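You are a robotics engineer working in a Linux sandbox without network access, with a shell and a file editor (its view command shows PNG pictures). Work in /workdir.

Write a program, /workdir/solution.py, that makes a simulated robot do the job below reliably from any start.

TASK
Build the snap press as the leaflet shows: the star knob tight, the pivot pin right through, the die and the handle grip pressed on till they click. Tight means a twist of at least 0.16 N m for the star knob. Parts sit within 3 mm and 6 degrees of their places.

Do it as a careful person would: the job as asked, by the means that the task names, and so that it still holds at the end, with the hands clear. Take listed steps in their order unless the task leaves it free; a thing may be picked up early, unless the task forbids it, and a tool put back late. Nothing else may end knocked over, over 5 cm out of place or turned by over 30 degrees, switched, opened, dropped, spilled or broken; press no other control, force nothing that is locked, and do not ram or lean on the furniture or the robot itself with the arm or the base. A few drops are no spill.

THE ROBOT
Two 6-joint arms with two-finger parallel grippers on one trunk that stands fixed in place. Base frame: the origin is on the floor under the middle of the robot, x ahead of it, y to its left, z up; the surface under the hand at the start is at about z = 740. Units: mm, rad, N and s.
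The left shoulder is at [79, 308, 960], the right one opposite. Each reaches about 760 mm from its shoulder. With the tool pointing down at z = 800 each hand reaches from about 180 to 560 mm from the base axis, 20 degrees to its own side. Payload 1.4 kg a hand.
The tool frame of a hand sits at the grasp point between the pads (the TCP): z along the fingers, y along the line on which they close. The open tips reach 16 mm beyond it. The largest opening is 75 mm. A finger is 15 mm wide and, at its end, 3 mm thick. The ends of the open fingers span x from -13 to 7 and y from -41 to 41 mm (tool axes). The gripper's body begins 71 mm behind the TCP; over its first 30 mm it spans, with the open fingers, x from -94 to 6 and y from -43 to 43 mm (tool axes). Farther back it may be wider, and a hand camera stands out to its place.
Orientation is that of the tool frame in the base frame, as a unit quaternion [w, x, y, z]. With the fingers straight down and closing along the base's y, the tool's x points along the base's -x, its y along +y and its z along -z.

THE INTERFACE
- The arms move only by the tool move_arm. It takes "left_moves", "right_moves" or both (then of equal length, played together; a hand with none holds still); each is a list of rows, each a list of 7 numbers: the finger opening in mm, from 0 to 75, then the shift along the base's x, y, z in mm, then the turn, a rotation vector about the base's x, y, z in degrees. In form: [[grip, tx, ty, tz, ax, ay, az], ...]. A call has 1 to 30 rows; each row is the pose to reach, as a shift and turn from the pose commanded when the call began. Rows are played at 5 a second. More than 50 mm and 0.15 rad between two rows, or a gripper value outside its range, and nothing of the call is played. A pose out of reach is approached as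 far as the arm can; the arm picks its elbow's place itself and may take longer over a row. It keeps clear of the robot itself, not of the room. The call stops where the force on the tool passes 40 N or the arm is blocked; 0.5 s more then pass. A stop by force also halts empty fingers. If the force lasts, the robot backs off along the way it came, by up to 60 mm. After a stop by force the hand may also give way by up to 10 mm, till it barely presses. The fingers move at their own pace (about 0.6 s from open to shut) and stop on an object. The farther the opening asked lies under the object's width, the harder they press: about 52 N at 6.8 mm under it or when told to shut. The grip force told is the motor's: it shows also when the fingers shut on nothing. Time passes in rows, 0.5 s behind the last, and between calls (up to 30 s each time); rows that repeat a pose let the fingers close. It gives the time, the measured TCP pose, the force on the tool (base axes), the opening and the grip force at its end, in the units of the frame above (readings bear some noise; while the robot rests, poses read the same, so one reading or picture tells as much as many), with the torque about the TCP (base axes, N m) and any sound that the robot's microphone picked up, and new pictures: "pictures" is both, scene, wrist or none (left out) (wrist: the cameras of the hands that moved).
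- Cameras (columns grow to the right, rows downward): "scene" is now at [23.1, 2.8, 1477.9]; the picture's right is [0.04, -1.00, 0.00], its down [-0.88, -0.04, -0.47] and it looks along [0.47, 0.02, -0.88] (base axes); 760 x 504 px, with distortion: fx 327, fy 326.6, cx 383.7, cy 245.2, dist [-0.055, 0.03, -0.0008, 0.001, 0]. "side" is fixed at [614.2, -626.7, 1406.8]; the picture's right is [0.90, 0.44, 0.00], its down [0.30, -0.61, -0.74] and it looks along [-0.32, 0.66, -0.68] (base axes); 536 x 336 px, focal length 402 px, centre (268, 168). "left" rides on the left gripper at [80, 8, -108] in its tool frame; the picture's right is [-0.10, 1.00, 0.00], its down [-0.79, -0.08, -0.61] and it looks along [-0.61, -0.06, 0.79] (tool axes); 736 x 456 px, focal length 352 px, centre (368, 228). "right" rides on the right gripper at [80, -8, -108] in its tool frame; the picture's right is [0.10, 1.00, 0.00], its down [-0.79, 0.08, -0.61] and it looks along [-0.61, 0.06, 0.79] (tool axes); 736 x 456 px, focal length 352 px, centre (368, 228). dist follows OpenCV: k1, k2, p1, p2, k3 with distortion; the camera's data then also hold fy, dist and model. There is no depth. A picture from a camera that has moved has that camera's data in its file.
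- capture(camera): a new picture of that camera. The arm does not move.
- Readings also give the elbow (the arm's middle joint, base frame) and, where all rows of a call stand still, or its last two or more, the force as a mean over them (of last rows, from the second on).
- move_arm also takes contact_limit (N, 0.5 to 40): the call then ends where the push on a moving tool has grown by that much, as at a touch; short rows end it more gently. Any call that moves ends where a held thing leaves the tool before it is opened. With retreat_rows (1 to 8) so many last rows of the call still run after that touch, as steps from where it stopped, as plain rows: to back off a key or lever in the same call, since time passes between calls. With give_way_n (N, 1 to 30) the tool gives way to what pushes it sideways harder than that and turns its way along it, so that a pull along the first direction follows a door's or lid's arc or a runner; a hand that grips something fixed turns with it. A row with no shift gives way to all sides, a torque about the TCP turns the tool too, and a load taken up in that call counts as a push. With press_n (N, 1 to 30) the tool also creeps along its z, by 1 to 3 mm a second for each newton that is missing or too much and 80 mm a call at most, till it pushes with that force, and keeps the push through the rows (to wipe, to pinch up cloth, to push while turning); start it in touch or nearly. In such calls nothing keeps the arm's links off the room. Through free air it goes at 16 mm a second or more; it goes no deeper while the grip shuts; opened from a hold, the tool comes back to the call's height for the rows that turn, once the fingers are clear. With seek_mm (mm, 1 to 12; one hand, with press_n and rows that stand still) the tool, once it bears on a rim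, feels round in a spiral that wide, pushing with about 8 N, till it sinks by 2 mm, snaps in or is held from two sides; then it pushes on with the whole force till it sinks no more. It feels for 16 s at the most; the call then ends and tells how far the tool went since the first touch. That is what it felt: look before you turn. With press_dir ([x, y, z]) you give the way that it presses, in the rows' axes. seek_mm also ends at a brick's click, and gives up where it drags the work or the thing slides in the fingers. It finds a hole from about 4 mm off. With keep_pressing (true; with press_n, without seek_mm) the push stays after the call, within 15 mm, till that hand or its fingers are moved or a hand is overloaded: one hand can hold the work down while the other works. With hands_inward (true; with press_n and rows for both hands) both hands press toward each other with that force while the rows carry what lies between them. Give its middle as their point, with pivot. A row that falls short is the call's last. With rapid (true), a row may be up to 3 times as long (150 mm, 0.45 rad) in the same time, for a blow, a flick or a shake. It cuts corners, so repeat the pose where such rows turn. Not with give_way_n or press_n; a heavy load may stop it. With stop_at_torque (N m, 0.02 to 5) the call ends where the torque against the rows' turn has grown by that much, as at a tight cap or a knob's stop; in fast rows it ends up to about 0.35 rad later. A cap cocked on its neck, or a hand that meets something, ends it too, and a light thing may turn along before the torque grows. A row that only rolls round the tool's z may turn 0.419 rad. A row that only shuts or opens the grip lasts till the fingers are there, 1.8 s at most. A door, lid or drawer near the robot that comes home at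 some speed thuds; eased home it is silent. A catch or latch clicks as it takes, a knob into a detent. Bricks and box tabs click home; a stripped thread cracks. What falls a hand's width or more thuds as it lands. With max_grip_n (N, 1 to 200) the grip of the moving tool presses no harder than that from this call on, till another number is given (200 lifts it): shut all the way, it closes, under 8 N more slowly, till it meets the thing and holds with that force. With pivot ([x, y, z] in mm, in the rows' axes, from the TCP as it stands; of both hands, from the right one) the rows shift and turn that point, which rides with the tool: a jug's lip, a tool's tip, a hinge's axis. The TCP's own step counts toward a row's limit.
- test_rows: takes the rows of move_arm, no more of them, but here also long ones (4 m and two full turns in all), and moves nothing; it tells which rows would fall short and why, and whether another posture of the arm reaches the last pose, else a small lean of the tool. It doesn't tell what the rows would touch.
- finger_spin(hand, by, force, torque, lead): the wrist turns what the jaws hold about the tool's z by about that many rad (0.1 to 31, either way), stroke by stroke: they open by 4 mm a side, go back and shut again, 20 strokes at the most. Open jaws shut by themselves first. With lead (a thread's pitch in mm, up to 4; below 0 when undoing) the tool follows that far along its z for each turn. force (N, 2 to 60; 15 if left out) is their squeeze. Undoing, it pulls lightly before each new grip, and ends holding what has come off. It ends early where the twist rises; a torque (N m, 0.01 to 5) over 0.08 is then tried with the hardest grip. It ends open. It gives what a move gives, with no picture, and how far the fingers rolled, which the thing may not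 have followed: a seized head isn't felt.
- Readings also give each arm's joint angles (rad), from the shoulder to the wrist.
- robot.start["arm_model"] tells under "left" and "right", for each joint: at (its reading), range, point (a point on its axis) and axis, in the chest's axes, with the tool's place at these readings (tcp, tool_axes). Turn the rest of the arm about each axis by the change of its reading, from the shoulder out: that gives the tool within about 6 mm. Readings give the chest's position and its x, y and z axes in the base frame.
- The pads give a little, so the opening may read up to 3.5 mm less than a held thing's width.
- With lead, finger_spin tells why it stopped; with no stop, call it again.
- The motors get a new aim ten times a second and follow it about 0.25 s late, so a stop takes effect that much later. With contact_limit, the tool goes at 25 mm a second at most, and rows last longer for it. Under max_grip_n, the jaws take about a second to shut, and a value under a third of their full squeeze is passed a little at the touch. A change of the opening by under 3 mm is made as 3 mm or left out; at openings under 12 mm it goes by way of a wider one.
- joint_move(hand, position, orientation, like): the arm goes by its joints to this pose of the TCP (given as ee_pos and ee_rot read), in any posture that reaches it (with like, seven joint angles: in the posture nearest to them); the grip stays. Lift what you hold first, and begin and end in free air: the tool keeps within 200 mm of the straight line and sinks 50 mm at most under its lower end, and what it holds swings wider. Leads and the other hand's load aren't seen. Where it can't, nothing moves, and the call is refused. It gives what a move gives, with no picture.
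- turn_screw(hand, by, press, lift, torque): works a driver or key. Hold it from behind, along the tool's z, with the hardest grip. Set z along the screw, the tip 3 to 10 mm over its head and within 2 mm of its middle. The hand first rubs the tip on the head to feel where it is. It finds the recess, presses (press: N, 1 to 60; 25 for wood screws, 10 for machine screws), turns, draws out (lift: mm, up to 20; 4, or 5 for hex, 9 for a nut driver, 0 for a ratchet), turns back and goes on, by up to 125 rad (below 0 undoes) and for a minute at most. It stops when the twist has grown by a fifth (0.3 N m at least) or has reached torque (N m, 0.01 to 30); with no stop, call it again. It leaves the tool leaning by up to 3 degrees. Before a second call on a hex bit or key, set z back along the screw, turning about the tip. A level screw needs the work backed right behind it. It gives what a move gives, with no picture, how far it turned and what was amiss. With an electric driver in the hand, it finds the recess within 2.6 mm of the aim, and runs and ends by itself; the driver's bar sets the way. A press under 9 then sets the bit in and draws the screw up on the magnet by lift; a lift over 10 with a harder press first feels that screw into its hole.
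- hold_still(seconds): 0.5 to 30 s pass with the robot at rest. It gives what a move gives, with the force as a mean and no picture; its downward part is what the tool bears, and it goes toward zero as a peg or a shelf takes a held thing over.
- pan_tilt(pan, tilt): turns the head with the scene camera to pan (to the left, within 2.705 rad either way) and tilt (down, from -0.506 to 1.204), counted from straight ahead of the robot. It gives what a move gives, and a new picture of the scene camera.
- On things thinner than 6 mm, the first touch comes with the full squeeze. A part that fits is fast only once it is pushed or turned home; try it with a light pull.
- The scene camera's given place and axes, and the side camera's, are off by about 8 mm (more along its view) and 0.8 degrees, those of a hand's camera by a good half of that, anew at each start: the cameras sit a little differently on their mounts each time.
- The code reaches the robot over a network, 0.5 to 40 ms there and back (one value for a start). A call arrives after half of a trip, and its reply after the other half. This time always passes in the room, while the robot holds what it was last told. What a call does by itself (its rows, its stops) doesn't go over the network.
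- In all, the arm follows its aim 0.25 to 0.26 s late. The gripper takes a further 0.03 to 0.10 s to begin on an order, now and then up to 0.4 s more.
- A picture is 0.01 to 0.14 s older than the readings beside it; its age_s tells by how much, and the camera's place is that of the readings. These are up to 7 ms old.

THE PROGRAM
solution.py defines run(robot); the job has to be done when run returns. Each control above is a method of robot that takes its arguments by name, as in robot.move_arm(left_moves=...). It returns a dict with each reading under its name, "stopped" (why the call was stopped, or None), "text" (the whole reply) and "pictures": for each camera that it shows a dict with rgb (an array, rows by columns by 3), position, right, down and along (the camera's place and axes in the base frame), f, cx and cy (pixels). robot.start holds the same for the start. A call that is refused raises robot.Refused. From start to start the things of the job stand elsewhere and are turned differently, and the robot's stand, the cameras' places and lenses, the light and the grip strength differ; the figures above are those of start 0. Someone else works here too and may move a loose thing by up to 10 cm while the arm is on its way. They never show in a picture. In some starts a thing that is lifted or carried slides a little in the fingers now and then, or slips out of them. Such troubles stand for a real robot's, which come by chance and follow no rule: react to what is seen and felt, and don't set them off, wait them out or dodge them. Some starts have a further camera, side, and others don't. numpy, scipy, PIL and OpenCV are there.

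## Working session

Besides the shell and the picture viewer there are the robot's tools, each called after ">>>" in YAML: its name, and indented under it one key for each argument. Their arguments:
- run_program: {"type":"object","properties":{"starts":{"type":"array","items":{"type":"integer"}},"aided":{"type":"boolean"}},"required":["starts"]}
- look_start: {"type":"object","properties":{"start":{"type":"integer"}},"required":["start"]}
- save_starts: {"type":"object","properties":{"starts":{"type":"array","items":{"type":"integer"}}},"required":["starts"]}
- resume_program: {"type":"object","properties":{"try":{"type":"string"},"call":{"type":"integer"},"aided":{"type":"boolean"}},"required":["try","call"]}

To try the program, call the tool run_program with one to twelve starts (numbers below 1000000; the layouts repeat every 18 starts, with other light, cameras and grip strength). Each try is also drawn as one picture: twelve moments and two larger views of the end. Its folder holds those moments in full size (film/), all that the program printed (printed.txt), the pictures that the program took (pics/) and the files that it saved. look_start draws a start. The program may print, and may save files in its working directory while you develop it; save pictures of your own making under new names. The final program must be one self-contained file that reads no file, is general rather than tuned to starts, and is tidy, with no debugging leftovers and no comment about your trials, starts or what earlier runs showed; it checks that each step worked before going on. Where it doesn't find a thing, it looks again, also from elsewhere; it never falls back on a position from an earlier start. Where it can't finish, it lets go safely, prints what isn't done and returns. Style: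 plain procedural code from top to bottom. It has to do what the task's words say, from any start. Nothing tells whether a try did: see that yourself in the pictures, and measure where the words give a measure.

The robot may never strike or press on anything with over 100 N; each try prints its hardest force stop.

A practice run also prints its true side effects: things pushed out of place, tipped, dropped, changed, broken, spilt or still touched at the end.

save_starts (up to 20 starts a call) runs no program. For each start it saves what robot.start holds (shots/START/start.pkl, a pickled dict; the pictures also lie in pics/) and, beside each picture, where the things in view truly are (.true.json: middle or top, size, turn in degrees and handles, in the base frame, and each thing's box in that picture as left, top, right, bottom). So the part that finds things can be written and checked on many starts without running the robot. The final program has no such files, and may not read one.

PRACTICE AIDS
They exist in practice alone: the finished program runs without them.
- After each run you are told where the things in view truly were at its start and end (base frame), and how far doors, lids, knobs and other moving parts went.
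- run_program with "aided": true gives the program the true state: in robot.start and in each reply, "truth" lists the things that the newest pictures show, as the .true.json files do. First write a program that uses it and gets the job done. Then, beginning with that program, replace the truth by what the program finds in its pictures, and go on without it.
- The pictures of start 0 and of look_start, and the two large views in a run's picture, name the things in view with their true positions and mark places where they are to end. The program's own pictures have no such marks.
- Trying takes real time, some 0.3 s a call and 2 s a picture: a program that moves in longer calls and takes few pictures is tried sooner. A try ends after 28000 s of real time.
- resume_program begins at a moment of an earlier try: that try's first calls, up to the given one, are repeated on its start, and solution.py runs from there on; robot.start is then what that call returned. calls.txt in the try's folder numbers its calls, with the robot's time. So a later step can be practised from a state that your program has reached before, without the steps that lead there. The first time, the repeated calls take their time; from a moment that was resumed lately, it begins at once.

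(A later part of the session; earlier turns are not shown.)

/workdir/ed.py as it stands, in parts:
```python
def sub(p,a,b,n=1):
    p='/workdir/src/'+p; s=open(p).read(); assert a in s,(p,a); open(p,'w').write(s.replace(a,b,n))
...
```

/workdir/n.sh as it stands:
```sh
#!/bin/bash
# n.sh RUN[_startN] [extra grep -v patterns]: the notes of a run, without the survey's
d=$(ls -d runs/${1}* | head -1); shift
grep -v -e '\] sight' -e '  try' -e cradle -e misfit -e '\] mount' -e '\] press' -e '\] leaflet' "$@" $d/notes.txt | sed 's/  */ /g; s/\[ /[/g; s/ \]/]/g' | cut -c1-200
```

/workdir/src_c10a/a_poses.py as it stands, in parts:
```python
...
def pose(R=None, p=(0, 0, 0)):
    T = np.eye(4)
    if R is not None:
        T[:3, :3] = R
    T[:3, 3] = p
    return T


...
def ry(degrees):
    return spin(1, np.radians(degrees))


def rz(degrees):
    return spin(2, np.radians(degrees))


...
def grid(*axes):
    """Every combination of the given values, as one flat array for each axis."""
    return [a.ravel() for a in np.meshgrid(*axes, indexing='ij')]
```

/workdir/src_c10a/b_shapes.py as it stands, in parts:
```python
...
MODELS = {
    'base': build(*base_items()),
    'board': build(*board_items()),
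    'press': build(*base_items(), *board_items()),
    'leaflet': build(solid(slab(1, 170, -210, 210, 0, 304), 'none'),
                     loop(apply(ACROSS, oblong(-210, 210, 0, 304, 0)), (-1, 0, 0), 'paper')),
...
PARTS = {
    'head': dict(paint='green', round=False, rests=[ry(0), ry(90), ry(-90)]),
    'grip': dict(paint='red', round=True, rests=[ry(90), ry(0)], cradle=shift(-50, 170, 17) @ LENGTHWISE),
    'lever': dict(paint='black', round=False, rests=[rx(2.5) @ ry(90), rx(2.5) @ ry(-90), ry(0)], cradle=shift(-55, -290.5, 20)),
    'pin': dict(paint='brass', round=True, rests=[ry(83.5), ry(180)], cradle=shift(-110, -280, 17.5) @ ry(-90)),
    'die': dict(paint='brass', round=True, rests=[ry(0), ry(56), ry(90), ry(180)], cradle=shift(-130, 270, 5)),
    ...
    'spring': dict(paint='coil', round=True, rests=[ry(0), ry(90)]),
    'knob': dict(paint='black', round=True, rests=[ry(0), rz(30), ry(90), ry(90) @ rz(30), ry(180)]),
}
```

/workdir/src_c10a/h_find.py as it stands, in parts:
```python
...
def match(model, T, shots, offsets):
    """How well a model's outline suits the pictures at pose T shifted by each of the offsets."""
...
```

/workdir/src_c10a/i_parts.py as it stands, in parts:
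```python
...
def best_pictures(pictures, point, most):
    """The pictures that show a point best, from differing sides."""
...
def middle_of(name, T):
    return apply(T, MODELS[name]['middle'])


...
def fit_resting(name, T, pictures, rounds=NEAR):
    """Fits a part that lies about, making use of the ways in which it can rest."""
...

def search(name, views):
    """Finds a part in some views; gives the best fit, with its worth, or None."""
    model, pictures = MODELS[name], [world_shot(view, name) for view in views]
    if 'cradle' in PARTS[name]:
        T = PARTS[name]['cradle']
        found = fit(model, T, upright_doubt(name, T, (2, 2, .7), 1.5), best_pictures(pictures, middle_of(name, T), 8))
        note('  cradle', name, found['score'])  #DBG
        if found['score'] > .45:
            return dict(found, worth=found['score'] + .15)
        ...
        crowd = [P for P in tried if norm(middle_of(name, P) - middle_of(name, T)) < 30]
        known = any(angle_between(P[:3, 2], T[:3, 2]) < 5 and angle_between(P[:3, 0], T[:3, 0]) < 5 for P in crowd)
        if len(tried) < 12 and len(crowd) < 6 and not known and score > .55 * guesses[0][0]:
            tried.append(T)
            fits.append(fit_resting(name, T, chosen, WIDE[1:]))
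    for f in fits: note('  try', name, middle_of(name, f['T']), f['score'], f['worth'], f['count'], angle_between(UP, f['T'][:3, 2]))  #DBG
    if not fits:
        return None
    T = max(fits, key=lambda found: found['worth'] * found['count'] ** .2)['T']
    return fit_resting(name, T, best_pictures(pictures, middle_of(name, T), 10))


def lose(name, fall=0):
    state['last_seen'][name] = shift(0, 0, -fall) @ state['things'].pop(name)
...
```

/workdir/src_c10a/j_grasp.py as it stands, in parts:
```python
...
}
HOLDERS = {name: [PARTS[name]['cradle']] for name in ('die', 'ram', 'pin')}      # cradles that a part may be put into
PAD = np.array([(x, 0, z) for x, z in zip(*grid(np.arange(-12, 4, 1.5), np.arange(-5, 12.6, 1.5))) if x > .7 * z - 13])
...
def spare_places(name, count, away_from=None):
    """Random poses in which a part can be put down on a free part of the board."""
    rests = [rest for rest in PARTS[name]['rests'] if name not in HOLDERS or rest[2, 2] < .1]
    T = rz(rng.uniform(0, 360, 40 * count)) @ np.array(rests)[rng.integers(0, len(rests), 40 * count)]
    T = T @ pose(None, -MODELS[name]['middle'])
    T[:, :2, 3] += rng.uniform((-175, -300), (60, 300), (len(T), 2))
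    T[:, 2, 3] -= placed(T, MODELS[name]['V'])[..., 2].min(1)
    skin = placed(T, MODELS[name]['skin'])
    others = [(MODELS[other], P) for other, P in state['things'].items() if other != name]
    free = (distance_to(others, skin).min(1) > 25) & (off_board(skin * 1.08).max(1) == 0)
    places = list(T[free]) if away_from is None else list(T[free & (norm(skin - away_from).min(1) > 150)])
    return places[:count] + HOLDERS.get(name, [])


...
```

View /workdir/v/a.png

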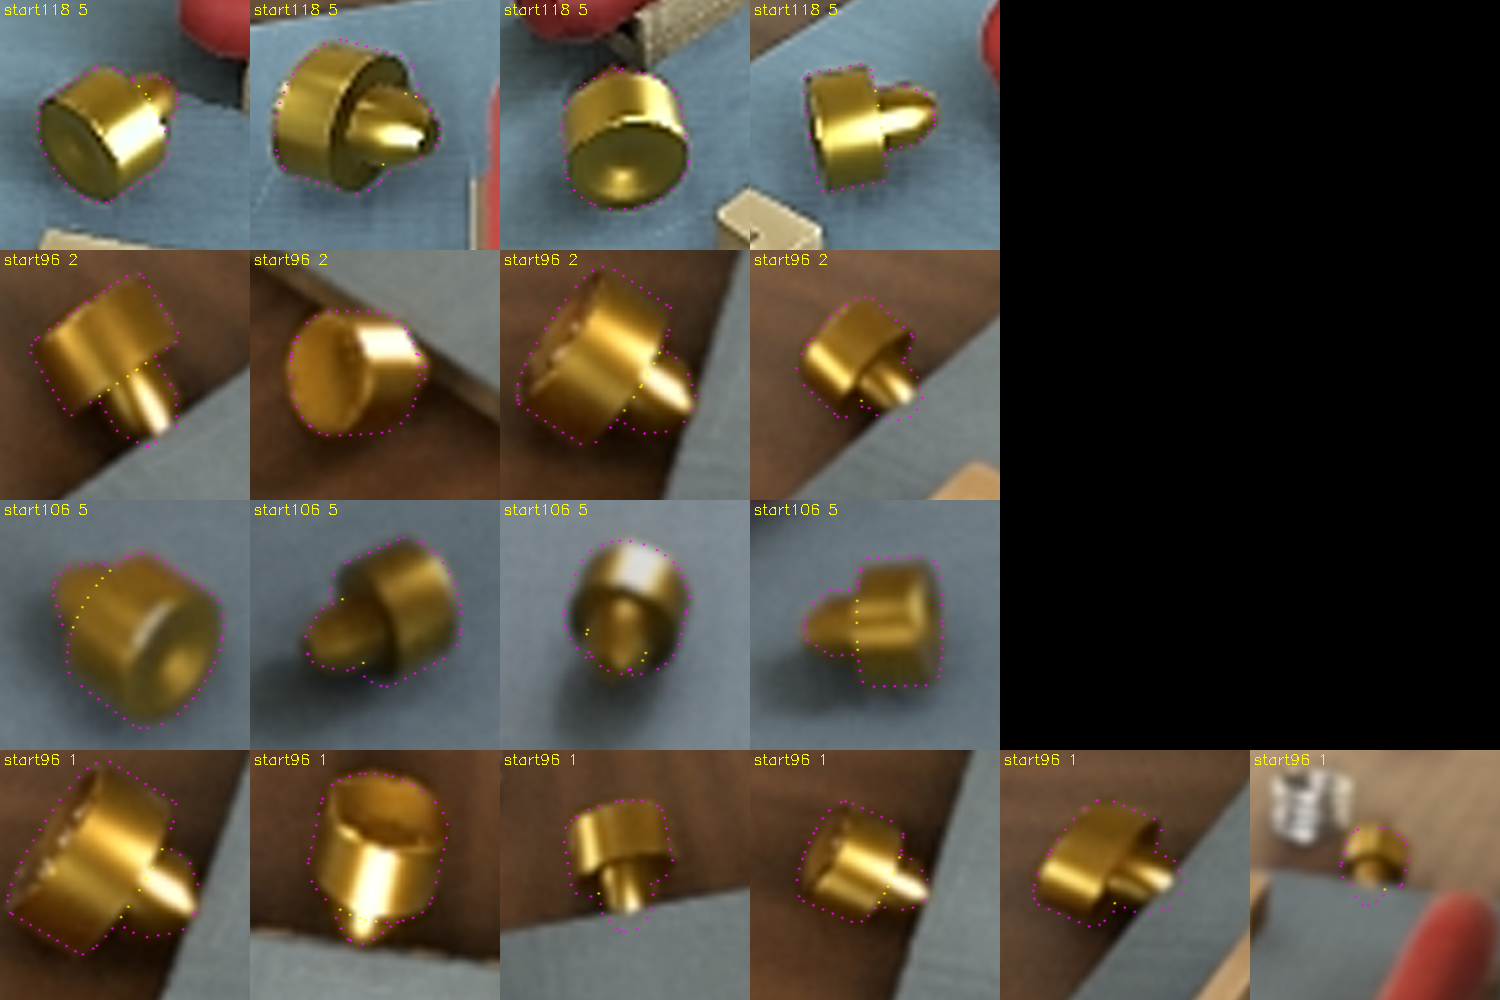

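```bash
cd /workdir && python3 - <<'E'
from ed import sub
sub('i_parts.py','''    T = max(fits, key=lambda found: found['worth'] * found['count'] ** .2)['T']
    return fit_resting(name, T, best_pictures(pictures, middle_of(name, T), 10))
''','''    T = max(fits, key=lambda found: found['worth'] * found['count'] ** .2)['T']
    chosen = best_pictures(pictures, middle_of(name, T), 10)
    fits = [fit_resting(name, P, chosen) for P in [T] + (other_rests(name, T, chosen[:6]) if name in SQUAT else [])]
    return max(fits, key=lambda found: found['worth'] * found['count'] ** .2)
''')
sub('i_parts.py','''def search(name, views):''','''def other_rests(name, T, pictures):
    """Of all ways in which a part can rest where it seems to be, the few that best suit the pictures."""
    model, guesses = MODELS[name], []
    offsets = np.array(grid(*[np.arange(-6, 7, 1.5)] * 2, np.arange(-3, 4, 1.5))).T
    for rest in PARTS[name]['rests']:
        for turn in rz([0] if abs(rest[2, 2]) > .99 else np.arange(0, 360, 15)):
            P = pose(None, middle_of(name, T)) @ turn @ rest @ pose(None, -model['middle'])
            score = match(model, P, pictures, offsets)
            guesses.append((score.max(), pose(None, offsets[score.argmax()]) @ P))
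    return [P for _, P in sorted(guesses, key=lambda guess: -guess[0])[:6]]


def search(name, views):''')
sub('b_shapes.py','''    'knob': dict(paint='black', round=True, rests=[ry(0), rz(30), ry(90), ry(90) @ rz(30), ry(180)]),
}''','''    'knob': dict(paint='black', round=True, rests=[ry(0), rz(30), ry(90), ry(90) @ rz(30), ry(180)]),
}
SQUAT = ('die', 'knob', 'spring')      # parts whose outline changes little when they tip over
POINTED = ('die', 'ram', 'pin')        # parts that are not to be stood on their lower end''')
sub('j_grasp.py',"for name in ('die', 'ram', 'pin')}","for name in ('ram', 'pin')}")
sub('j_grasp.py',"if name not in HOLDERS or rest[2, 2] < .1]","if name not in POINTED or rest[2, 2] < .9]")
E
./n.sh 045_start103 -e anchor -e '  feed' -e 'hold ' | awk '/DONE pin/{f=1} f' | head -90
```

```text
[776 165] DONE pin k163@1020 [0.1 0.9 1. 0.9 0.3 -0.] False
[776 170] plan grip left direct score 0.54 start 0.74 goal 1.0 sure 0.73 w 23.0 lean 46.49 best [1. 0.58] [1. 1.]
[780 171] last look grip k164@1025 0.8 91 [-0.21 0.82 0.23]
[786 171] at grasp [0.9 0. 0.2 0.2 0.1 0.3] [0.51 1.4 1.5] 21.4
[790 172] watch [-155.97 -83.95 -62.46] own [-127.94 121.74 61.6] 907
[793 172] receiver head 0.48 44 [-0.1 -0.1 -0.1 0.1 -0.1 0.6]
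[793 172] receiver lever 0.84 127 [0.1 -0.2 -0. -0.4 -0. 0.2]
[793 172] measure grip k168@1043 0.84 [102, 97] [0.87 0.85] by [2. -0.5 -0.4 -0.1 -0.3 -0.] seat [-5. -1.7 65. -0.2 -0. 0.] sd [0.71 0.82 0.56]
[799 173] receiver head 0.49 43 [-0.1 -0.1 -0.1 0. -0.1 0.4]
[799 173] receiver lever 0.83 128 [0.1 -0.2 -0. -0.4 -0.1 0.3]
[799 173] measure grip k170@1051 0.83 [107, 97] [0.85 0.83] by [-0.2 -0.1 -0.5 -0. 0. -0.] seat [-0.5 0.7 65.1 -0.2 0. 0.] sd [0.72 0.82 0.56]
[802 173] receiver head 0.54 43 [-0.1 -0.1 -0.1 -0. -0.1 0.4]
[802 173] receiver lever 0.83 123 [0.1 -0.2 -0. -0.4 -0. 0.1]
[802 173] measure grip k172@1056 0.84 [103, 100] [0.88 0.84] by [0.2 0.3 0.3 0.4 0.2 -0.] seat [-1.3 -0.5 54.2 -0.4 -0.5 -0.] sd [0.69 0.74 0.51]
[804 174] watch [-112.07 -56.76 148.88] own [-158.96 -86.76 -61.26] 895
[804 174] receiver head 0.54 88 [-0. -0.3 -0.1 -0.3 0. -0.7]
[804 174] receiver lever 0.77 252 [0.2 -0.4 -0.2 -0.5 -0.1 0.2]
[804 174] measure grip k174@1062 0.82 [106, 101, 107] [0.87 0.85 0.78] by [-0.2 -0.3 -0.1 0.1 -0.1 -0.1] seat [-0.7 -0.5 54.3 -0.2 -0.3 -0.] sd [0.4 0.31 0.31]
[823 175] eased [-1. 0.8 0.2 -0.1 0.5 -0.1] [0.82 -1.39 0.2]
[823 175] receiver head 0.62 72 [-0. -0.3 -0. -0.3 0.1 -0.8]
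[823 175] receiver lever 0.66 83 [-0.1 -0.7 -0. 1.2 -0.5 1.2]
[823 175] measure grip k176@1083 0.81 [104, 102] [0.87 0.79] by [-0.2 0.1 0.2 -0.1 0.6 0.] seat [2.7 2.4 0.7 -1. 0. -0.] sd [1. 0.46 0.35]
[823 175] fingertip right 0.96 11.46
[843 175] TEXT ['heard: snap'] {}
[845 175] eased [0.7 -0.3 -1.4 0.1 -0. -0.1] [1.01 -0.23 0.31]
[849 176] watch [16.21 -63.04 164.16] own [-125.84 122.06 62.83] 1185
[849 176] receiver head 0.73 62 [-0.1 -0.3 -0.1 -0.1 0.1 -1.]
[849 176] receiver lever 0.45 87 [-0.1 -0.1 -0.4 -4.7 -0.1 -1.3]
[849 176] measure grip k178@1113 0.82 [102, 91] [0.87 0.8] by [-0.2 1. 1.3 -0.3 -0.5 0.1] seat [-0.5 -6.6 -1.2 4.6 -2.1 -0.] sd [0.42 0.62 0.44]
[849 176] centre 3.54
[853 177] receiver head 0.69 70 [-0.1 -0.2 -0.1 -0.1 -0. -1.]
[853 177] receiver lever 0.48 102 [-0.8 0.3 -0.3 -6.4 -1.2 1.]
[853 177] measure grip k180@1119 0.82 [104, 94] [0.86 0.8] by [1. -0.3 0.3 0.2 -0.2 0.] seat [-0.1 -8.5 -1.8 5.9 -1.2 -0.] sd [0.42 0.62 0.43]
[853 177] centre -1.22
[858 177] receiver head 0.68 57 [-0.1 -0.3 -0.1 -0.1 0. -1.]
[858 177] receiver lever 0.5 126 [-0.2 -0.2 -0.2 -8.9 -1.1 0.5]
[858 177] measure grip k182@1126 0.81 [105, 98] [0.87 0.79] by [-0.3 -0.2 -1. -0.1 -0. 0.] seat [0.2 -11.3 -2.2 8.7 -0.9 -0.] sd [0.41 0.6 0.43]
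[858 177] centre 1.16
[863 177] receiver head 0.71 65 [-0.1 -0.1 -0.1 -0.1 -0. -1.]
[863 177] receiver lever 0.49 121 [-0.7 0.3 -0.1 -9.8 -1. 1.2]
[863 177] measure grip k183@1133 0.75 [90, 106] [0.83 0.72] by [0.4 0.1 0.6 0.7 -0.2 -0.8] seat [0.5 -12. -2.6 8.9 -0.9 -0.] sd [0.46 0.73 0.47]
[865 178] watch [71.03 120.75 162.21] own [-152.86 99. 75.83] 615
[867 179] watch [-175.43 23.78 32.7] own [70.22 125.04 158.8] 833
[867 179] receiver head 0.15 74 [0. -0.3 0.1 -0.4 0.4 -1.1]
[867 179] receiver lever 0.31 128 [-0. 0.4 0.3 -12.4 -0.3 4.4]
[867 179] measure grip k184@1141 0.82 [110, 107] [0.82 0.85] by [-1. 0.2 -1.2 -0.2 -0.2 0.4] seat [1.5 -11.5 -3.8 8.9 -0.6 0.] sd [0.88 1.11 1.]
[867 179] SETBACK the grip has not stayed in its seat k185@1141
[869 180] base k186@1144 3.67 0.51 0.53 [1.3 -0.3 0. 0. -0. -1.3]
[869 185] plan grip left direct score 1.0 start 1.0 goal 1.0 sure 1.0 w 23.0 lean 24.27 best [1. 1.] [1. 1.]
[871 185] last look grip k187@1147 0.84 113 [-1.05 0.57 0.4]
[877 185] at grasp [-0. 0.1 0.6 0.2 0.1 0.1] [-1.3 0.51 0.3] 22.8
[879 186] slid? 0.19 0.62 [-0.5 0.3 -4. 0.2 19.8 1.8]
[881 187] watch [127.76 -120.55 144.39] own [-86.4 152.88 52.6] 225
[882 187] TEXT ['heard: pop'] {}
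[885 187] receiver head 0.01 49 [-0. 0. 0. 0. -0. -0.]
[885 187] receiver lever 0.22 148 [0.1 0.1 -0.6 -5.3 -0.2 1.]
[885 187] measure grip k191@1166 0.61 [81, 74] [0.52 0.73] by [3. -0.5 -1.9 -0.6 -3.7 0.1] seat [2.8 1.4 63.9 1.1 -3.6 0.] sd [1.02 1.16 0.96]
[888 187] receiver head 0.0 43 [-0. -0. -0. 0. -0. -0.]
[888 187] receiver lever 0.23 141 [0.2 -0.1 -0.3 -4. -0.2 0.2]
[888 188] measure grip k193@1171 0.59 [83, 74] [0.5 0.73] by [-0.1 0.1 -0.2 0.1 -0. -0.] seat [0.4 -0.2 65.9 0.1 0.1 0.] sd [1.04 1.15 0.95]
[890 188] receiver head 0.0 42 [-0. 0. 0. 0. -0. 0.1]
[890 188] receiver lever 0.19 134 [0.1 0. -0.5 -5.6 0.2 2.8]
[890 188] measure grip k195@1175 0.54 [82, 71] [0.5 0.63] by [-0. 0.4 0.5 0.1 -0.1 0.1] seat [0.1 0.1 55.2 0.2 -0.3 0.] sd [1.03 1.16 0.96]
[892 189] watch [-129.56 -131.62 174.71] own [135.86 -122.69 137.89] 248
[892 189] receiver head 0.03 99 [0.1 0.2 0.2 0.1 0.2 -0.8]
[892 189] receiver lever 0.14 236 [0.1 -0.2 -0.4 -5. 0.2 1.2]
[892 189] measure grip k197@1181 0.59 [81, 72, 61] [0.5 0.62 0.7] by [0.8 -0.7 -0.4 -0.4 0. -0.] seat [0.9 -0.5 54. -0.1 -0.3 -0.] sd [0.94 0.95 0.87]
[909 189] eased [-0.5 0.3 10. -0.1 -0.5 0.1] [0.26 -0.6 -0.99]
[909 189] receiver head 0.13 85 [0.2 0.2 -0.1 -0.2 0.4 -1.5]
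[909 189] receiver lever 0.15 97 [0.1 -0.3 -0. -2.7 0.2 2.5]
[909 189] measure grip k199@1200 0.58 [83, 63] [0.51 0.71] by [0.4 0.1 0.5 0.3 -0.7 -0.] seat [-0.3 0.4 10.4 0.8 -1.1 0.] sd [1.22 1.06 0.99]
[909 190] fingertip right 0.97 10.23
[938 190] eased [0.3 0.4 9.5 -0.1 -0.1 -0.] [-0.29 -0.59 -0.31]
[939 190] fingertip right 0.96 11.51
[972 191] eased [0.3 2.7 -8.8 -0.1 -0.5 0.4] [0.09 0.9 -0.26]
[975 191] watch [-236.14 -90.51 -42.01] own [-43.32 180.72 7.52] 845
[975 192] receiver head 0.62 184 [0.6 0.6 -1.1 -0.2 0.3 -1.5]
[975 192] receiver lever 0.69 60 [0.2 -0.3 -0. 0.6 -0.1 -1.4]
[975 192] measure grip k201@1271 0.46 [83, 57] [0.51 0.42] by [-3.3 -1. 0.4 -1.4 2.2 0.1] seat [-9.6 12.8 -10.7 -11.6 -3.2 -0.] sd [0.93 0.82 0.56]
[975 192] centre -3.97
[978 192] receiver head 0.6 189 [0.6 0.6 -1.1 -0.2 0.2 -1.7]
[978 192] receiver lever 0.69 72 [0.2 -0.3 0. 0.2 -0.1 -2.8]
[978 192] measure grip k203@1276 0.5 [77, 59] [0.47 0.58] by [0.8 -0.5 -4.3 -0.2 0.9 -0.1] seat [-7.9 11.5 -14.6 -11.7 -2.2 0.] sd [0.91 0.82 0.53]
[978 192] centre 1.73
[981 192] receiver head 0.62 184 [0.6 0.6 -1. -0.2 0.2 -1.6]
[981 192] receiver lever 0.68 67 [0.2 -0.6 0. -0. -0. -1.8]
[981 193] measure grip k205@1281 0.52 [76, 59] [0.47 0.62] by [-0.4 0.2 -0.2 0.1 0.3 0.] seat [-7.9 11.1 -14.3 -11.4 -1.5 -0.] sd [0.91 0.82 0.52]
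[981 193] centre -0.2
[984 193] receiver head 0.57 211 [0.6 0.5 -1. -0.2 0.2 -1.2]
[984 193] receiver lever 0.67 92 [0.3 -0.7 0.1 -0.4 0. -1.6]
```

```bash
cd /workdir && cat > t41.py <<'E'
import glob,re,numpy as np
rows=[]
for d in sorted(glob.glob('runs/039*')+glob.glob('runs/042*')+glob.glob('runs/045*')+glob.glob('runs/033*')+glob.glob('runs/032*')):
    buf=[]
    for l in open(d+'/notes.txt'):
        m=re.search(r'anchor (\w+) ([\d.]+) (\d+)',l)
        if m and m[1]!='None': buf.append((float(m[2]),int(m[3])))
        m=re.search(r'\] measure (\w+) (k\d+)@\d+ ([\d.]+) \[([^\]]*)\]',l)
        if m:
            n=len(m[4].split(',')); a=buf[:n]; buf=[]
            sup=sum(s*c for s,c in a); cnt=sum(c for s,c in a)
            rows.append((sup/max(cnt,1),cnt,d[5:],m[1],m[2],a))
print(len(rows), np.percentile([r[0] for r in rows],[1,2,5,10,50]), np.percentile([r[1] for r in rows],[1,2,5,10,50]))
for r in sorted(rows)[:45]: print(round(r[0],2),*r[1:])
E
python3 t41.py; ./n.sh 045_start105 -e anchor -e '  feed' -e 'hold ' | grep -n -B12 -A25 'left the tool' | head -90
```

```text
943 [0.         0.         0.         0.26       0.60924528] [  0.   0.   0.  31. 182.]
0.0 0 033_start43 grip k166 [(0.0, 0), (0.0, 0)]
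0.0 0 033_start43 grip k168 [(0.0, 0), (0.0, 0)]
0.0 0 033_start43 lever k107 [(0.0, 0), (0.0, 0)]
0.0 0 033_start43 lever k109 [(0.0, 0), (0.0, 0)]
0.0 0 033_start43 lever k137 [(0.0, 0), (0.0, 0)]
0.0 0 033_start43 pin k160 [(0.0, 0), (0.0, 0)]
0.0 0 033_start58 pin k147 [(0.0, 0), (0.0, 0)]
0.0 0 039_start90 lever k108 [(0.0, 0), (0.0, 0)]
0.0 0 039_start90 lever k110 [(0.0, 0), (0.0, 0)]
0.0 0 039_start90 lever k112 [(0.0, 0), (0.0, 0)]
0.0 0 039_start90 lever k114 [(0.0, 0), (0.0, 0), (0.0, 0)]
0.0 0 039_start90 lever k116 [(0.0, 0), (0.0, 0)]
0.0 0 039_start90 lever k118 [(0.0, 0), (0.0, 0)]
0.0 0 039_start90 lever k135 [(0.0, 0), (0.0, 0)]
0.0 0 039_start90 lever k137 [(0.0, 0), (0.0, 0)]
0.0 0 039_start90 lever k147 [(0.0, 0), (0.0, 0)]
0.0 0 039_start90 lever k148 [(0.0, 0), (0.0, 0)]
0.0 0 039_start90 pin k162 [(0.0, 0), (0.0, 0)]
0.0 0 039_start90 pin k179 [(0.0, 0), (0.0, 0)]
0.0 0 039_start91 lever k096 [(0.0, 0), (0.0, 0)]
0.0 0 039_start91 lever k098 [(0.0, 0), (0.0, 0)]
0.0 0 039_start91 lever k100 [(0.0, 0), (0.0, 0), (0.0, 0)]
0.0 0 039_start91 lever k102 [(0.0, 0), (0.0, 0)]
0.0 0 039_start91 pin k117 [(0.0, 0), (0.0, 0)]
0.0 0 039_start92 grip k163 [(0.0, 0), (0.0, 0)]
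0.0 0 039_start92 grip k165 [(0.0, 0), (0.0, 0)]
0.0 0 039_start92 grip k167 [(0.0, 0), (0.0, 0)]
0.0 0 039_start92 lever k096 [(0.0, 0), (0.0, 0)]
0.0 0 039_start92 lever k098 [(0.0, 0), (0.0, 0)]
0.0 0 039_start92 lever k111 [(0.0, 0), (0.0, 0)]
0.0 0 039_start92 lever k113 [(0.0, 0), (0.0, 0)]
0.0 0 039_start92 lever k115 [(0.0, 0), (0.0, 0)]
0.0 0 039_start92 lever k117 [(0.0, 0), (0.0, 0)]
0.0 0 039_start92 lever k133 [(0.0, 0), (0.0, 0)]
0.0 0 039_start92 lever k135 [(0.0, 0), (0.0, 0)]
0.0 0 039_start93 pin k140 [(0.0, 0), (0.0, 0)]
0.0 0 042_start96 grip k129 [(0.0, 0), (0.0, 0)]
0.0 0 042_start96 grip k131 [(0.0, 0), (0.0, 0)]
0.0 0 042_start96 grip k133 [(0.0, 0), (0.0, 0)]
0.0 0 045_start103 grip k207 [(0.0, 0), (0.0, 0)]
0.0 0 045_start103 lever k133 [(0.0, 0), (0.0, 0)]
0.0 0 045_start103 lever k135 [(0.0, 0), (0.0, 0)]
0.0 0 045_start103 pin k231 [(0.0, 0), (0.0, 0)]
0.0 0 045_start105 grip k123 [(0.0, 0), (0.0, 0)]
0.0 0 045_start105 grip k125 [(0.0, 0), (0.0, 0)]
69-[252 64] stroke 3.12 0.1 31.3 [-0. -0.2 1.1 0.3 -0. 0.8]
70-[257 65] stroke 2.81 0.11 31.2 [0.5 -0.3 -1.8 0.3 -0. 0.7]
71-[262 65] stroke 2.5 0.03 31.2 [0.6 -1.3 1.1 0.1 0.1 0.5]
72-[267 65] stroke 2.19 0.09 31.3 [0.3 -0.3 -1.5 0.3 -0.1 0.7]
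73-[272 65] stroke 1.88 0.12 31.2 [0.2 -0.5 -0.4 0.2 -0.2 0.9]
74-[277 65] stroke 1.56 0.08 31.3 [-0.3 -0.4 0.3 0.2 0. 0.8]
75-[282 65] stroke 1.25 0.05 31.2 [-0.1 -0.5 -1.6 0.1 0. 0.7]
76-[287 65] stroke 0.94 0.09 31.2 [-0.4 -1. -2.1 0. 0.2 1.1]
77-[292 65] stroke 0.62 0.11 31.3 [-0.5 -0.3 -1.7 0.2 0.1 0.8]
78-[297 65] stroke 0.31 0.11 31.2 [0.1 -1.8 -0. 0.1 0.2 0.4]
79-[302 65] stroke 0.0 0.1 33.0 [-3.2 -1. -1.5 0. 0.8 1.]
80-[307 65] stroke -0.31 0.18 33.0 [-4.2 -2.7 -1.4 -0.3 1.2 0.9]
81:[312 65] TEXT ['stopped in row 5 (right hand): the held thing left the tool; the commanded pose is now the measured one'] {}
82:[312 65] STOP right stopped in row 5 (right hand): the held thing left the tool; the commanded pose is now the measured one [] [-1.8 -0.42 0.6] [0.37 0.81 -0.26 -1.4 0.64 0.51]
83-[312 65] stroke -0.62 0.05 32.2 [-1.1 -2.3 -1.4 0.6 -0.1 73.2]
84-[314 65] SETBACK row 1 steps farther than a row can; nothing moved k047@402
85-[315 66] base k048@404 1.55 0.51 0.53 [1.1 -0.2 -0. 0. 0. -0.2]
86-[317 67] watch [-133.73 -112.75 142.29] own [-433.02 404.65 218.34] 1347
87-[319 69] watch [-141.32 78.26 -71.29] own [-133.55 -112.3 145.41] 379
88-[319 69] measure knob k049@412 0.58 [85, 55] [0.61 0.59] by [-1.1 0.3 -7.8 0.5 1.6 2.5] seat [0.1 -0.3 0.1 -0.2 -1.1 0.] sd [0.46 0.46 0.44]
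89-[319 69] strokes right [84.6 -5.4] 55.0
90-[326 70] stroke 0.13 0.09 33.0 [-4.2 -3. -2.6 -0.4 1.4 0.5]
91-[331 70] stroke -0.18 0.11 32.9 [0.6 -1.3 -2.4 0.1 0.7 0.6]
92-[336 70] stroke -0.49 0.14 32.7 [0. -0.1 -1.6 0.3 0.3 0.7]
93-[341 70] stroke -0.8 0.09 32.9 [-0.5 -0.2 -1.9 0.4 0.4 0.7]
94-[346 70] stroke -1.12 0.06 32.9 [-0.3 -0.2 -1.6 0.1 0.5 0.6]
95-[351 70] stroke -1.43 0.11 32.9 [-0.2 -0.1 -2.1 0.2 0.7 0.7]
96-[356 70] firm 82.1 -0.21 [3.7 0.5 4.4 -0.1 -0.8 0.1]
97-[357 70] firm 79.6 -0.24 [3.2 -0. 4.7 0.1 -0.9 0.7]
98-[358 70] firm 77.1 -0.04 [3.3 0.1 4.2 0. -1.1 0.9]
99-[359 70] firm 74.6 0.46 [3.6 0.5 4.9 -0.4 -1.1 1.5]
100-[360 70] firm 73.6 0.36 [3.3 0.5 4.2 -0.4 -1.3 2.]
101-[361 70] firm 72.6 0.87 [3.5 0.7 4.2 -0.6 -1.5 2.2]
102-[361 70] stroke -1.74 0.95 30.4 [3.5 0.7 4.2 -0.6 -1.5 2.2]
103-[367 71] watch [-134.43 -39.11 165.88] own [-432.77 403.4 225.39] 993
104-[369 72] watch [63.79 -176.96 136.99] own [-134.7 -41.22 170.32] 545
105-[369 72] measure knob k050@467 0.52 [99, 91] [0.56 0.51] by [-0.5 -0.9 1. -0.9 0.7 -2.3] seat [-0.5 -0.9 1. -0.9 0.8 0.] sd [0.5 0.55 0.74]
106-[369 72] DONE knob k051@467 [-0.4 -0.9 1. -0.9 0.7 0.] False
107-[369 74] nudge spring left [-51.96 30. 0.] 0.05 [0.72 0.38 -0.57] [17.74 -26.27 8.18]
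```

```bash
cd /workdir && sed -i 's/for r in sorted(rows)\[:45\]/for r in sorted(x for x in rows if x[1]>60)[:50]/' t41.py && python3 t41.py; ./n.sh 045_start103 -e anchor -e '  feed'  | awk '/DONE die/{f=1} /DONE knob/{f=0} f' | cut -c1-170| head -120
```

```text
943 [0.         0.         0.         0.26       0.60924528] [  0.   0.   0.  31. 182.]
0.03 138 039_start91 grip k179 [(0.02, 109), (0.06, 29)]
0.03 93 039_start91 grip k178 [(0.03, 93), (0.0, 0)]
0.03 156 039_start91 grip k152 [(0.04, 122), (0.0, 34)]
0.04 106 039_start91 grip k180 [(0.04, 106), (0.0, 0)]
0.04 106 039_start91 grip k181 [(0.04, 106), (0.0, 0)]
0.05 259 039_start91 grip k151 [(0.05, 155), (0.04, 104)]
0.05 175 045_start103 grip k199 [(0.02, 151), (0.21, 24)]
0.05 243 039_start91 grip k153 [(0.05, 236), (0.01, 7)]
0.05 162 039_start91 grip k159 [(0.03, 111), (0.09, 51)]
0.05 117 039_start91 grip k147 [(0.05, 117), (0.0, 0)]
0.05 120 039_start91 grip k145 [(0.05, 120), (0.0, 0)]
0.05 219 039_start91 grip k149 [(0.06, 117), (0.0, 0), (0.04, 102)]
0.07 112 039_start91 grip k143 [(0.07, 112), (0.0, 0)]
0.08 127 045_start103 grip k195 [(0.08, 127), (0.0, 0)]
0.1 143 039_start91 grip k157 [(0.08, 65), (0.11, 78)]
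0.13 124 045_start103 grip k193 [(0.13, 124), (0.0, 0)]
0.15 108 042_start96 pin k123 [(0.17, 7), (0.15, 101)]
0.15 181 042_start102 head k036 [(0.12, 110), (0.2, 71)]
0.16 152 045_start103 grip k197 [(0.16, 127), (0.0, 0), (0.18, 25)]
0.17 142 042_start102 head k037 [(0.3, 19), (0.15, 123)]
0.22 80 042_start96 lever k094 [(0.22, 80), (0.0, 0)]
0.23 98 042_start96 lever k109 [(0.23, 98), (0.0, 0)]
0.25 111 042_start96 lever k104 [(0.24, 107), (0.42, 4)]
0.25 111 042_start96 lever k106 [(0.24, 107), (0.42, 4), (0.0, 0)]
0.25 83 042_start102 head k038 [(0.14, 9), (0.26, 74)]
0.25 81 042_start96 lever k096 [(0.25, 81), (0.0, 0)]
0.26 89 042_start96 lever k098 [(0.26, 89), (0.0, 0)]
0.26 111 042_start96 lever k108 [(0.26, 111), (0.0, 0)]
0.26 114 045_start103 grip k191 [(0.26, 114), (0.0, 0)]
0.27 93 042_start96 lever k100 [(0.26, 89), (0.0, 0), (0.45, 4)]
0.27 63 045_start117 lever k090 [(0.27, 63), (0.0, 0)]
0.27 113 042_start96 lever k102 [(0.27, 110), (0.37, 3)]
0.28 64 045_start117 lever k092 [(0.28, 64), (0.0, 0), (0.0, 0)]
0.28 72 045_start117 lever k095 [(0.28, 72), (0.0, 0)]
0.29 80 045_start117 lever k094 [(0.29, 80), (0.0, 0)]
0.29 339 045_start103 grip k203 [(0.02, 172), (0.57, 167)]
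0.29 333 045_start103 grip k205 [(0.02, 168), (0.57, 165)]
0.3 333 045_start103 grip k201 [(0.02, 168), (0.58, 165)]
0.3 93 033_start58 lever k108 [(0.3, 93), (0.0, 0)]
0.31 383 042_start96 die k017 [(0.33, 171), (0.29, 212)]
0.31 78 045_start117 lever k088 [(0.31, 78), (0.0, 0)]
0.31 106 033_start58 lever k107 [(0.31, 106), (0.0, 0)]
0.32 299 045_start103 grip k206 [(0.03, 135), (0.55, 164)]
0.32 69 033_start58 spring k075 [(0.32, 69), (0.0, 0)]
0.34 145 039_start93 head k028 [(0.66, 15), (0.3, 130)]
0.34 543 045_start106 die k018 [(0.27, 327), (0.44, 216)]
0.34 79 033_start58 spring k071 [(0.24, 54), (0.55, 25)]
0.34 73 045_start105 lever k100 [(0.34, 73), (0.0, 0)]
0.35 87 033_start58 spring k073 [(0.24, 54), (0.54, 26), (0.49, 7)]
0.35 548 045_start106 die k014 [(0.38, 329), (0.31, 219)]
[114 71] DONE die k029@178 [0.2 0.7 0.1 2.9 -0.7 -0.] True
[114 73] plan head left [-172.02 -35.93 19.] score 0.03 start 0.24 goal 0.0 sure 0.42 w 28.0 lean 44.57 best [0.24 0.] [1. 1.]
[117 73] last look head k030@182 0.73 329 [-0.18 1. 0.39]
[127 73] at grasp [3.4 0.3 1.6 0. 0.5 -0.1] [-2. 1.11 0.1] 27.8
[128 73] hold head k031@194 w 27.8 score 0.65 458 [-0.4 -0.1 -1.4 -0.4 -0.1 -0.1] F [-4.69 3.22 -3.7]
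[128 73] put down head [-172.02 -35.93 19.] 1.0 0
[129 73] hold head k032@196 w 27.8 score 0.74 441 [-0.5 -0. -1.4 -0.2 -0.2 -0.1] F [1.7 0.49 -4.4]
[155 74] eased [1.3 -1.6 0.1 -0.1 -0.2 -0.2] [-0.9 0.9 -2.5]
[155 74] down [1. -1.3 1.6 0.5 -0.1 -0.2] [-0.9 0.9 -2.5]
[158 74] lies 0.75 [0.2 -2.6 0.7 0.4 -0.2 -0.1]
[158 74] plan head left direct score 0.72 start 1.0 goal 1.0 sure 0.72 w 28.0 lean 12.78 best [1. 1.] [1. 1.]
[160 74] last look head k033@229 0.63 271 [-0.54 0.95 -0.01]
[166 74] at grasp [0.1 -0.3 1.4 0. 0.2 0.1] [0.5 -0.7 0.6] 27.8
[167 74] hold head k034@237 w 27.8 score 0.7 302 [0.1 -0.2 -0.5 -0.3 0.7 -0.1] F [-3.7 1.21 -4.3]
[168 75] TEXT ['stopped in row 4 (left hand): the held thing left the tool; the commanded pose is now the measured one'] {}
[168 75] STOP left stopped in row 4 (left hand): the held thing left the tool; the commanded pose is now the measured one [] [-0.8 -0.8 -0.9] [-0.59 0.68 -0.13 -0.62 -0. 
[168 75] SETBACK the head has slipped from the fingers k035@238
[169 75] base k036@240 1.66 0.69 0.69 [1. -0.3 -0. 0. -0. -0.3]
[183 79] again head k037@264 0.72 [-107.84 7.49 18.37]
[183 80] plan head left direct score 0.67 start 0.94 goal 1.0 sure 0.72 w 28.0 lean 12.78 best [1. 1.] [1. 1.]
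[185 80] last look head k038@267 0.62 269 [-1.29 0.45 0.26]
[194 80] at grasp [0. -0.6 0.5 -0.1 -0.1 -0.1] [1.79 -1.51 0.4] 27.8
[195 80] hold head k039@278 w 27.8 score 0.64 307 [0.1 -0.2 -1.2 -0.4 1. -0.] F [-4.09 1.42 -4.3]
[196 82] slid? 0.39 0.51 [-0.6 0.1 -1.3 -1.2 -1.7 -0.3]
[196 82] hold head k040@280 w 27.8 score 0.51 348 [0. 0. -0. 0. 0. -0.] F [0.7 -0.3 -3.8]
[198 83] watch [-64.95 -115.78 102.2] own [-129.74 73.4 -16.05] 774
[203 84] slid? 0.39 0.53 [-6.2 -0.2 7.2 0.8 -2.6 0.3]
[203 84] hold head k041@289 w 27.8 score 0.53 291 [0. -0. -0. -0. -0. 0.] F [0. 0.5 -3.4]
[203 87] slid2? 0.31 0.02 0.45 0.41 [5.9 0.2 -7.5 0.1 5.5 0.3]
[203 87] measure head k042@290 0.45 [332, 222] [0.41 0.53] by [-11.8 -0.8 -3.8 0.2 5.4 -0.2] seat [-2.4 -0.3 49.6 0.4 2.9 -1.1] sd [0.29 0.24 0.23]
[205 88] slid? 0.41 0.52 [-0.2 -0. -0.6 -0.5 -3. -0.5]
[205 88] hold head k043@293 w 27.8 score 0.52 351 [-0. 0. -0. -0. 0. -0.] F [0.2 1. -2.8]
[205 88] measure head k044@294 0.47 [333, 223] [0.41 0.56] by [-1.1 -0.3 -0.1 0.3 2.8 -0.4] seat [0.4 1.4 49.7 0. 0.3 0.2] sd [0.28 0.25 0.23]
[209 89] slid? 0.4 0.52 [-0.1 0. -0. -0.3 -0.5 -0.1]
[209 89] hold head k045@299 w 27.8 score 0.52 346 [-0. 0. -0. 0. -0. 0.] F [0.3 -1. -4.6]
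[209 90] measure head k046@300 0.47 [325, 223] [0.41 0.56] by [-2.4 -0.8 -1. 0.4 3.4 -0.8] seat [-1. -0.8 36.3 0.1 -0. -0.1] sd [0.27 0.23 0.22]
[209 91] slid? 0.39 0.52 [-6.1 -0.1 7.4 0.7 -2.1 0.3]
[209 91] hold head k047@301 w 27.8 score 0.52 292 [-0. 0. -0. -0. -0. 0.] F [0.3 -1. -4.6]
[211 92] watch [2.11 72.91 210.69] own [-72.25 -116. 94.] 769
[211 95] slid2? 0.3 0.03 0.49 0.4 [6. 0. -7.6 -0.1 5.2 0.3]
[211 95] measure head k048@306 0.49 [326, 226, 148] [0.4 0.54 0.62] by [-11.7 -0.6 -4.7 0.4 5.2 0.1] seat [-0.7 -0.7 36.2 0.2 -0.2 0.] sd [0.27 0.23 0.22]
[239 96] eased [1.4 0.7 12.1 -0.8 -0.4 -0.2] [0.89 -1.5 -5.4]
[239 97] slid? 0.39 0.49 [-6.8 0. 7.2 0.3 -5.1 -0.2]
[239 97] hold head k049@335 w 27.8 score 0.39 309 [-0.5 0.1 0.8 -0.4 -0.7 -0.3] F [0.89 -1.5 -5.4]
[239 97] measure head k050@336 0.48 [311, 97] [0.42 0.69] by [-1.2 -1. -0.3 -0.3 0.5 -0.6] seat [0.2 -0.3 11.8 -1.1 0. -0.8] sd [0.34 0.26 0.24]
[245 97] hold head k051@343 w 27.8 score 0.38 323 [-0.7 0.2 0.9 -0.5 -1. -0.5] F [1.2 -0.5 -3.9]
[245 97] measure head k052@344 0.45 [326, 151] [0.39 0.59] by [2.2 1.3 0.7 -0. -0.4 0.3] seat [2.4 -0.5 41.6 -0.2 -0.8 0.2] sd [0.68 0.4 0.26]
[248 98] hold head k053@348 w 27.8 score 0.39 316 [-0.6 0.1 0.9 -0.7 -0.9 -0.6] F [0.2 -0.6 -4.7]
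[248 98] measure head k054@349 0.48 [324, 146] [0.41 0.65] by [1. -0.1 0.3 -0. -0.2 0.3] seat [1. -0.1 37.8 -0.2 -0.2 0.3] sd [0.55 0.35 0.24]
[248 98] hold head k055@350 w 27.8 score 0.39 325 [-0.6 0.1 0.9 -0.6 -1. -0.5] F [0.2 -0.6 -4.7]
[250 99] watch [-76.35 -98.6 127.25] own [13.46 73.04 214.34] 785
[250 100] measure head k056@355 0.51 [328, 144, 221] [0.4 0.65 0.6] by [-2.5 0.2 -0.8 0.2 0.3 -0.4] seat [-1.6 -0. 37. 0. 0.2 -0.1] sd [0.28 0.23 0.22]
[274 100] eased [1.3 0.2 0.4 -0.2 -0.4 0.1] [-0.6 0.3 -4.9]
[274 100] hold head k057@380 w 27.8 score 0.4 297 [-0.6 0.2 1. -0.4 -0.8 -0.4] F [-0.6 0.3 -4.9]
[274 100] measure head k058@381 0.53 [298, 164] [0.42 0.73] by [-1. -0.4 -0. -0. -0. -0.1] seat [0.3 -0.2 0.4 -0.2 -0.5 -0.] sd [0.25 0.23 0.23]
[277 100] measure head k059@386 0.6 [245, 222] [0.59 0.63] by [0.4 2. -0.5 0.4 -0. 0.5] seat [1.4 1.3 0.5 -0.2 -0.6 0.6] sd [0.28 0.26 0.26]
[277 100] DONE head k060@386 [1.4 1.3 0.5 -0.2 -0.6 0.6] False
[277 104] plan knob left direct score 0.99 start 1.0 goal 1.0 sure 0.99 w 31.0 lean 45.51 best [1. 1.] [1. 1.]
[280 104] last look knob k061@390 0.49 95 [1.17 1.92 0.19]
[289 105] at grasp [0.3 0.4 -0.5 0. 0. 0.2] [-0.6 0.1 0.] 31.9
[290 105] hold knob k062@401 w 31.9 score 0.48 79 [-1.3 0.2 0.1 -0. -0.3 0.1] F [2.3 -1.11 -0.6]
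[291 105] hold knob k063@403 w 31.0 score 0.44 78 [0. -0. 0. -0. -0. -0.] F [-2.1 0.91 -0.9]
[294 106] watch [-117.93 -85.2 57.11] own [5.03 139.23 41.39] 1013
[297 106] hold knob k064@411 w 31.0 score 0.51 57 [-0.2 0. 1.5 -0.3 8.4 0.3] F [-1.5 -0.19 -0.8]
[297 106] measure knob k065@412 0.49 [58, 66] [0.36 0.64] by [-1.5 -0.4 -1.1 -0.2 -1.6 -0.1] seat [1.2 -1.8 36.2 1.5 -0.2 -0.] sd [0.6 0.67 0.43]
[300 106] hold knob k066@416 w 31.0 score 0.58 53 [-0.4 -0.1 0.9 -0.1 -2.3 0.2] F [2.7 -0.61 0.4]
[300 107] measure knob k067@417 0.51 [49, 66] [0.37 0.65] by [-0.3 -0.2 -0.4 -0.4 0.2 0.1] seat [-0.4 -0.9 36.8 -0.2 0. -0.] sd [0.6 0.67 0.43]
[303 107] hold knob k068@421 w 31.0 score 0.51 37 [-0.5 0. 2.1 -0.1 8.4 0.1] F [-7.19 1.43 -0.8]
[303 107] measure knob k069@422 0.52 [42, 69] [0.41 0.62] by [-1.1 1. 1. 0.5 0.2 -0.7] seat [-0.1 -1. 26.9 -0.5 0.1 0.] sd [0.56 0.66 0.46]
[305 107] hold knob k070@425 w 31.0 score 0.51 37 [-0.6 0. 2.2 -0.2 8.3 0.1] F [-2.1 0.71 -1.5]
[305 107] measure knob k071@426 0.52 [42, 71] [0.48 0.58] by [0.4 -0.2 -0.3 -0. 1.1 0.2] seat [0.2 0. 24.8 -1.1 0.1 -0.] sd [0.55 0.66 0.45]
[305 107] hold knob k072@427 w 31.0 score 0.51 37 [-0.6 0. 2.2 -0.1 8.3 0.1] F [-2.1 0.71 -1.5]
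[307 108] watch [-166.12 0.09 -78.51] own [-112.12 -84.91 50.35] 1003
[307 109] measure knob k073@432 0.57 [40, 69, 91] [0.48 0.58 0.62] by [0.5 -0.7 -0.6 -0.1 0.4 -0.1] seat [0.9 0.5 24.3 -1.5 -0.1 -0.] sd [0.26 0.39 0.27]
[336 109] eased [-0.9 -0.2 15. 0.4 0.1 -0.2] [0.3 1.4 -0.9]
[336 109] hold knob k074@462 w 31.0 score 0.62 13 [1.9 -0. 1.6 0.1 3.8 -0.1] F [-1.4 0.31 -0.9]
[336 109] measure knob k075@463 0.59 [13, 82] [0.68 0.6] by [-0.3 1. -0.4 0.1 -0.1 0.3] seat [-0.8 -1.2 14.6 -0. 0.6 -0.] sd [0.3 0.79 0.42]
[340 109] hold knob k076@468 w 31.0 score 0.53 38 [-0.5 0. 2. -0.1 8.5 0.] F [1.3 -0.81 -0.5]
[340 109] measure knob k077@469 0.57 [38, 90] [0.48 0.64] by [-0.1 -0.6 0.5 -0.2 0.5 0.1] seat [1.1 0.4 25. -0.3 -0.3 -0.] sd [0.31 0.7 0.42]
[340 109] hold knob k078@470 w 31.0 score 0.43 40 [-0.1 -0. 0.2 0. 0.1 -0.] F [1.3 -0.81 -0.5]
[342 113] watch [-66.02 -109.24 92.32] own [-163.86 0.22 -76.96] 1068
[342 113] measure knob k079@475 0.55 [39, 90, 128] [0.49 0.62 0.53] by [-0.1 -0.5 0.2 0. 0. -0.] seat [1.6 0.4 25.4 -0.3 -0.3 0.] sd [0.27 0.35 0.32]
[373 113] eased [-1.5 -3.2 15.5 0.2 0.4 -0.1] [0.2 2.1 0.]
[373 113] hold knob k080@507 w 30.7 score 0.4 22 [1.7 -0. 1.3 0.1 4.4 -0.1] F [-2.1 0.21 0.]
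[373 113] measure knob k081@508 0.52 [20, 118] [0.39 0.56] by [0.3 0.1 0.4 0.3 -0.4 0.1] seat [3.1 -1.2 15.9 -0. 0.5 0.] sd [0.67 0.52 0.7]
[375 113] hold knob k082@511 w 30.7 score 0.49 36 [-0.6 0. 2.2 -0.1 8.2 0.1] F [0.9 0.1 -0.3]
[375 113] measure knob k083@512 0.52 [38, 127] [0.48 0.54] by [-0.1 -0.1 0.5 -0. 0.4 -0.] seat [0.7 0.7 26.2 -0.3 -0.3 -0.] sd [0.61 0.47 0.6]
[375 114] hold knob k084@513 w 30.7 score 0.4 37 [-0.2 0. 0.4 -0. -0.1 0.] F [0.9 0.1 -0.3]
[377 115] watch [-205.68 38.56 -85.13] own [-62.98 -107.35 86.62] 1084
[377 115] measure knob k085@518 0.54 [42, 128, 70] [0.47 0.54 0.63] by [0.5 -0.4 -0.7 -0.1 -0.2 -0.] seat [0.9 1. 25.5 -0.1 -0.4 -0.] sd [0.31 0.36 0.36]
[392 115] eased [-0. 0.2 7.8 0.2 -0.1 0.6] [1.3 -0. -0.7]
[392 115] hold knob k086@534 w 30.7 score 0.6 12 [2. 0. 1.7 -0.1 3.3 0.1] F [0.01 1.3 -0.7]
[392 115] measure knob k087@535 0.53 [12, 55] [0.73 0.53] by [0.5 1.2 -1.1 0. -0.7 -0.] seat [-1.4 0.5 6.7 0.8 0.3 -0.] sd [0.43 1.08 0.53]
[395 115] measure knob k088@540 0.49 [32, 66] [0.36 0.59] by [-0.5 1.1 0.1 -0.9 1. -0.5] seat [-1.8 0.3 6.8 -0.3 -0.7 -0.] sd [0.42 1.11 0.55]
[395 115] strokes right [99.61 -20.39] 20.0
[398 116] TEXT ["right hand out of reach, approached as far as the arm can: row 19 (row 19: the arm can't take that pose from this posture; short by 10.0 mm and 0.052 rad
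[398 116] STOP right None ["right hand out of reach, approached as far as the arm can: row 19 (row 19: the arm can't take that pose from this posture; short by 10.0 mm an
[401 116] stroke 6.79 0.08 31.2 [1.9 -0.9 0.6 0.7 0.1 0.5]
[406 116] stroke 6.38 0.09 33.1 [2.8 0.1 -4.2 0.9 -0.2 0.4]
[411 116] stroke 5.96 0.08 33.1 [3.5 -0.1 -2. 0.9 -0.1 0.5]
[416 116] stroke 5.54 0.08 31.2 [2.4 0.2 -3.8 0.7 -0.4 0.4]
[421 116] stroke 5.13 0.07 33.1 [2.5 -0.1 -1.1 0.7 -0.3 0.3]
[426 116] stroke 4.71 0.06 33.1 [2.8 0.1 -2. 0.5 0. 0.4]
[431 117] stroke 4.29 0.06 31.2 [2.8 0.2 -3.2 0.9 -0.4 0.5]
[436 117] stroke 3.88 0.06 33.4 [2.2 -0.1 -1.4 0.7 -0.1 0.4]
[441 117] stroke 3.46 0.06 32.6 [3.3 -0. -2.6 0.8 -0.3 0.4]
[446 117] stroke 3.04 0.07 31.7 [3.9 0.1 -0.5 0.8 -0.7 0.4]
[451 117] stroke 2.63 0.01 33.4 [4.2 -0.2 -2.8 0.5 -0.6 0.7]
[456 117] stroke 2.21 0.09 31.2 [2.5 -0.1 -2.2 0.8 -0.4 0.7]
[461 117] stroke 1.79 0.12 33.1 [3.8 -0.6 -2.3 0.5 -0.3 0.3]
[466 117] stroke 1.38 0.07 32.9 [4.1 -0.1 -0.9 0.8 -0.5 0.6]
[471 117] stroke 0.96 0.06 31.2 [4.4 0.1 -0.9 0.8 -0.8 0.5]
[476 117] stroke 0.54 0.01 33.1 [3.8 -0.1 -0.2 0.6 -0.7 0.8]
[481 117] stroke 0.13 0.07 31.2 [4.9 -0.3 -0.8 0.6 -0.6 0.5]
[486 117] stroke -0.29 0.08 33.1 [4.2 -0.3 -0.8 0.4 -0.7 0.2]
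[491 118] stroke -0.71 0.16 31.4 [9.5 0.6 0.5 0.9 -1.7 0.7]
[496 118] TEXT ['stopped in row 25 (right hand): the held thing left the tool; the commanded pose is now the measured one'] {}
[496 118] STOP right stopped in row 25 (right hand): the held thing left the tool; the commanded pose is now the measured one [] [0.4 -0.4 0.] [0.6 0.93 -0.75 -0.47 -0.33
[496 118] stroke -1.12 0.02 0.0 [30.4 -3. 8.3 1.1 -5.5 -2.]
[501 118] firm 97.11 0.22 [5.7 0.5 -0. -1.5 1.1 2.4]
```

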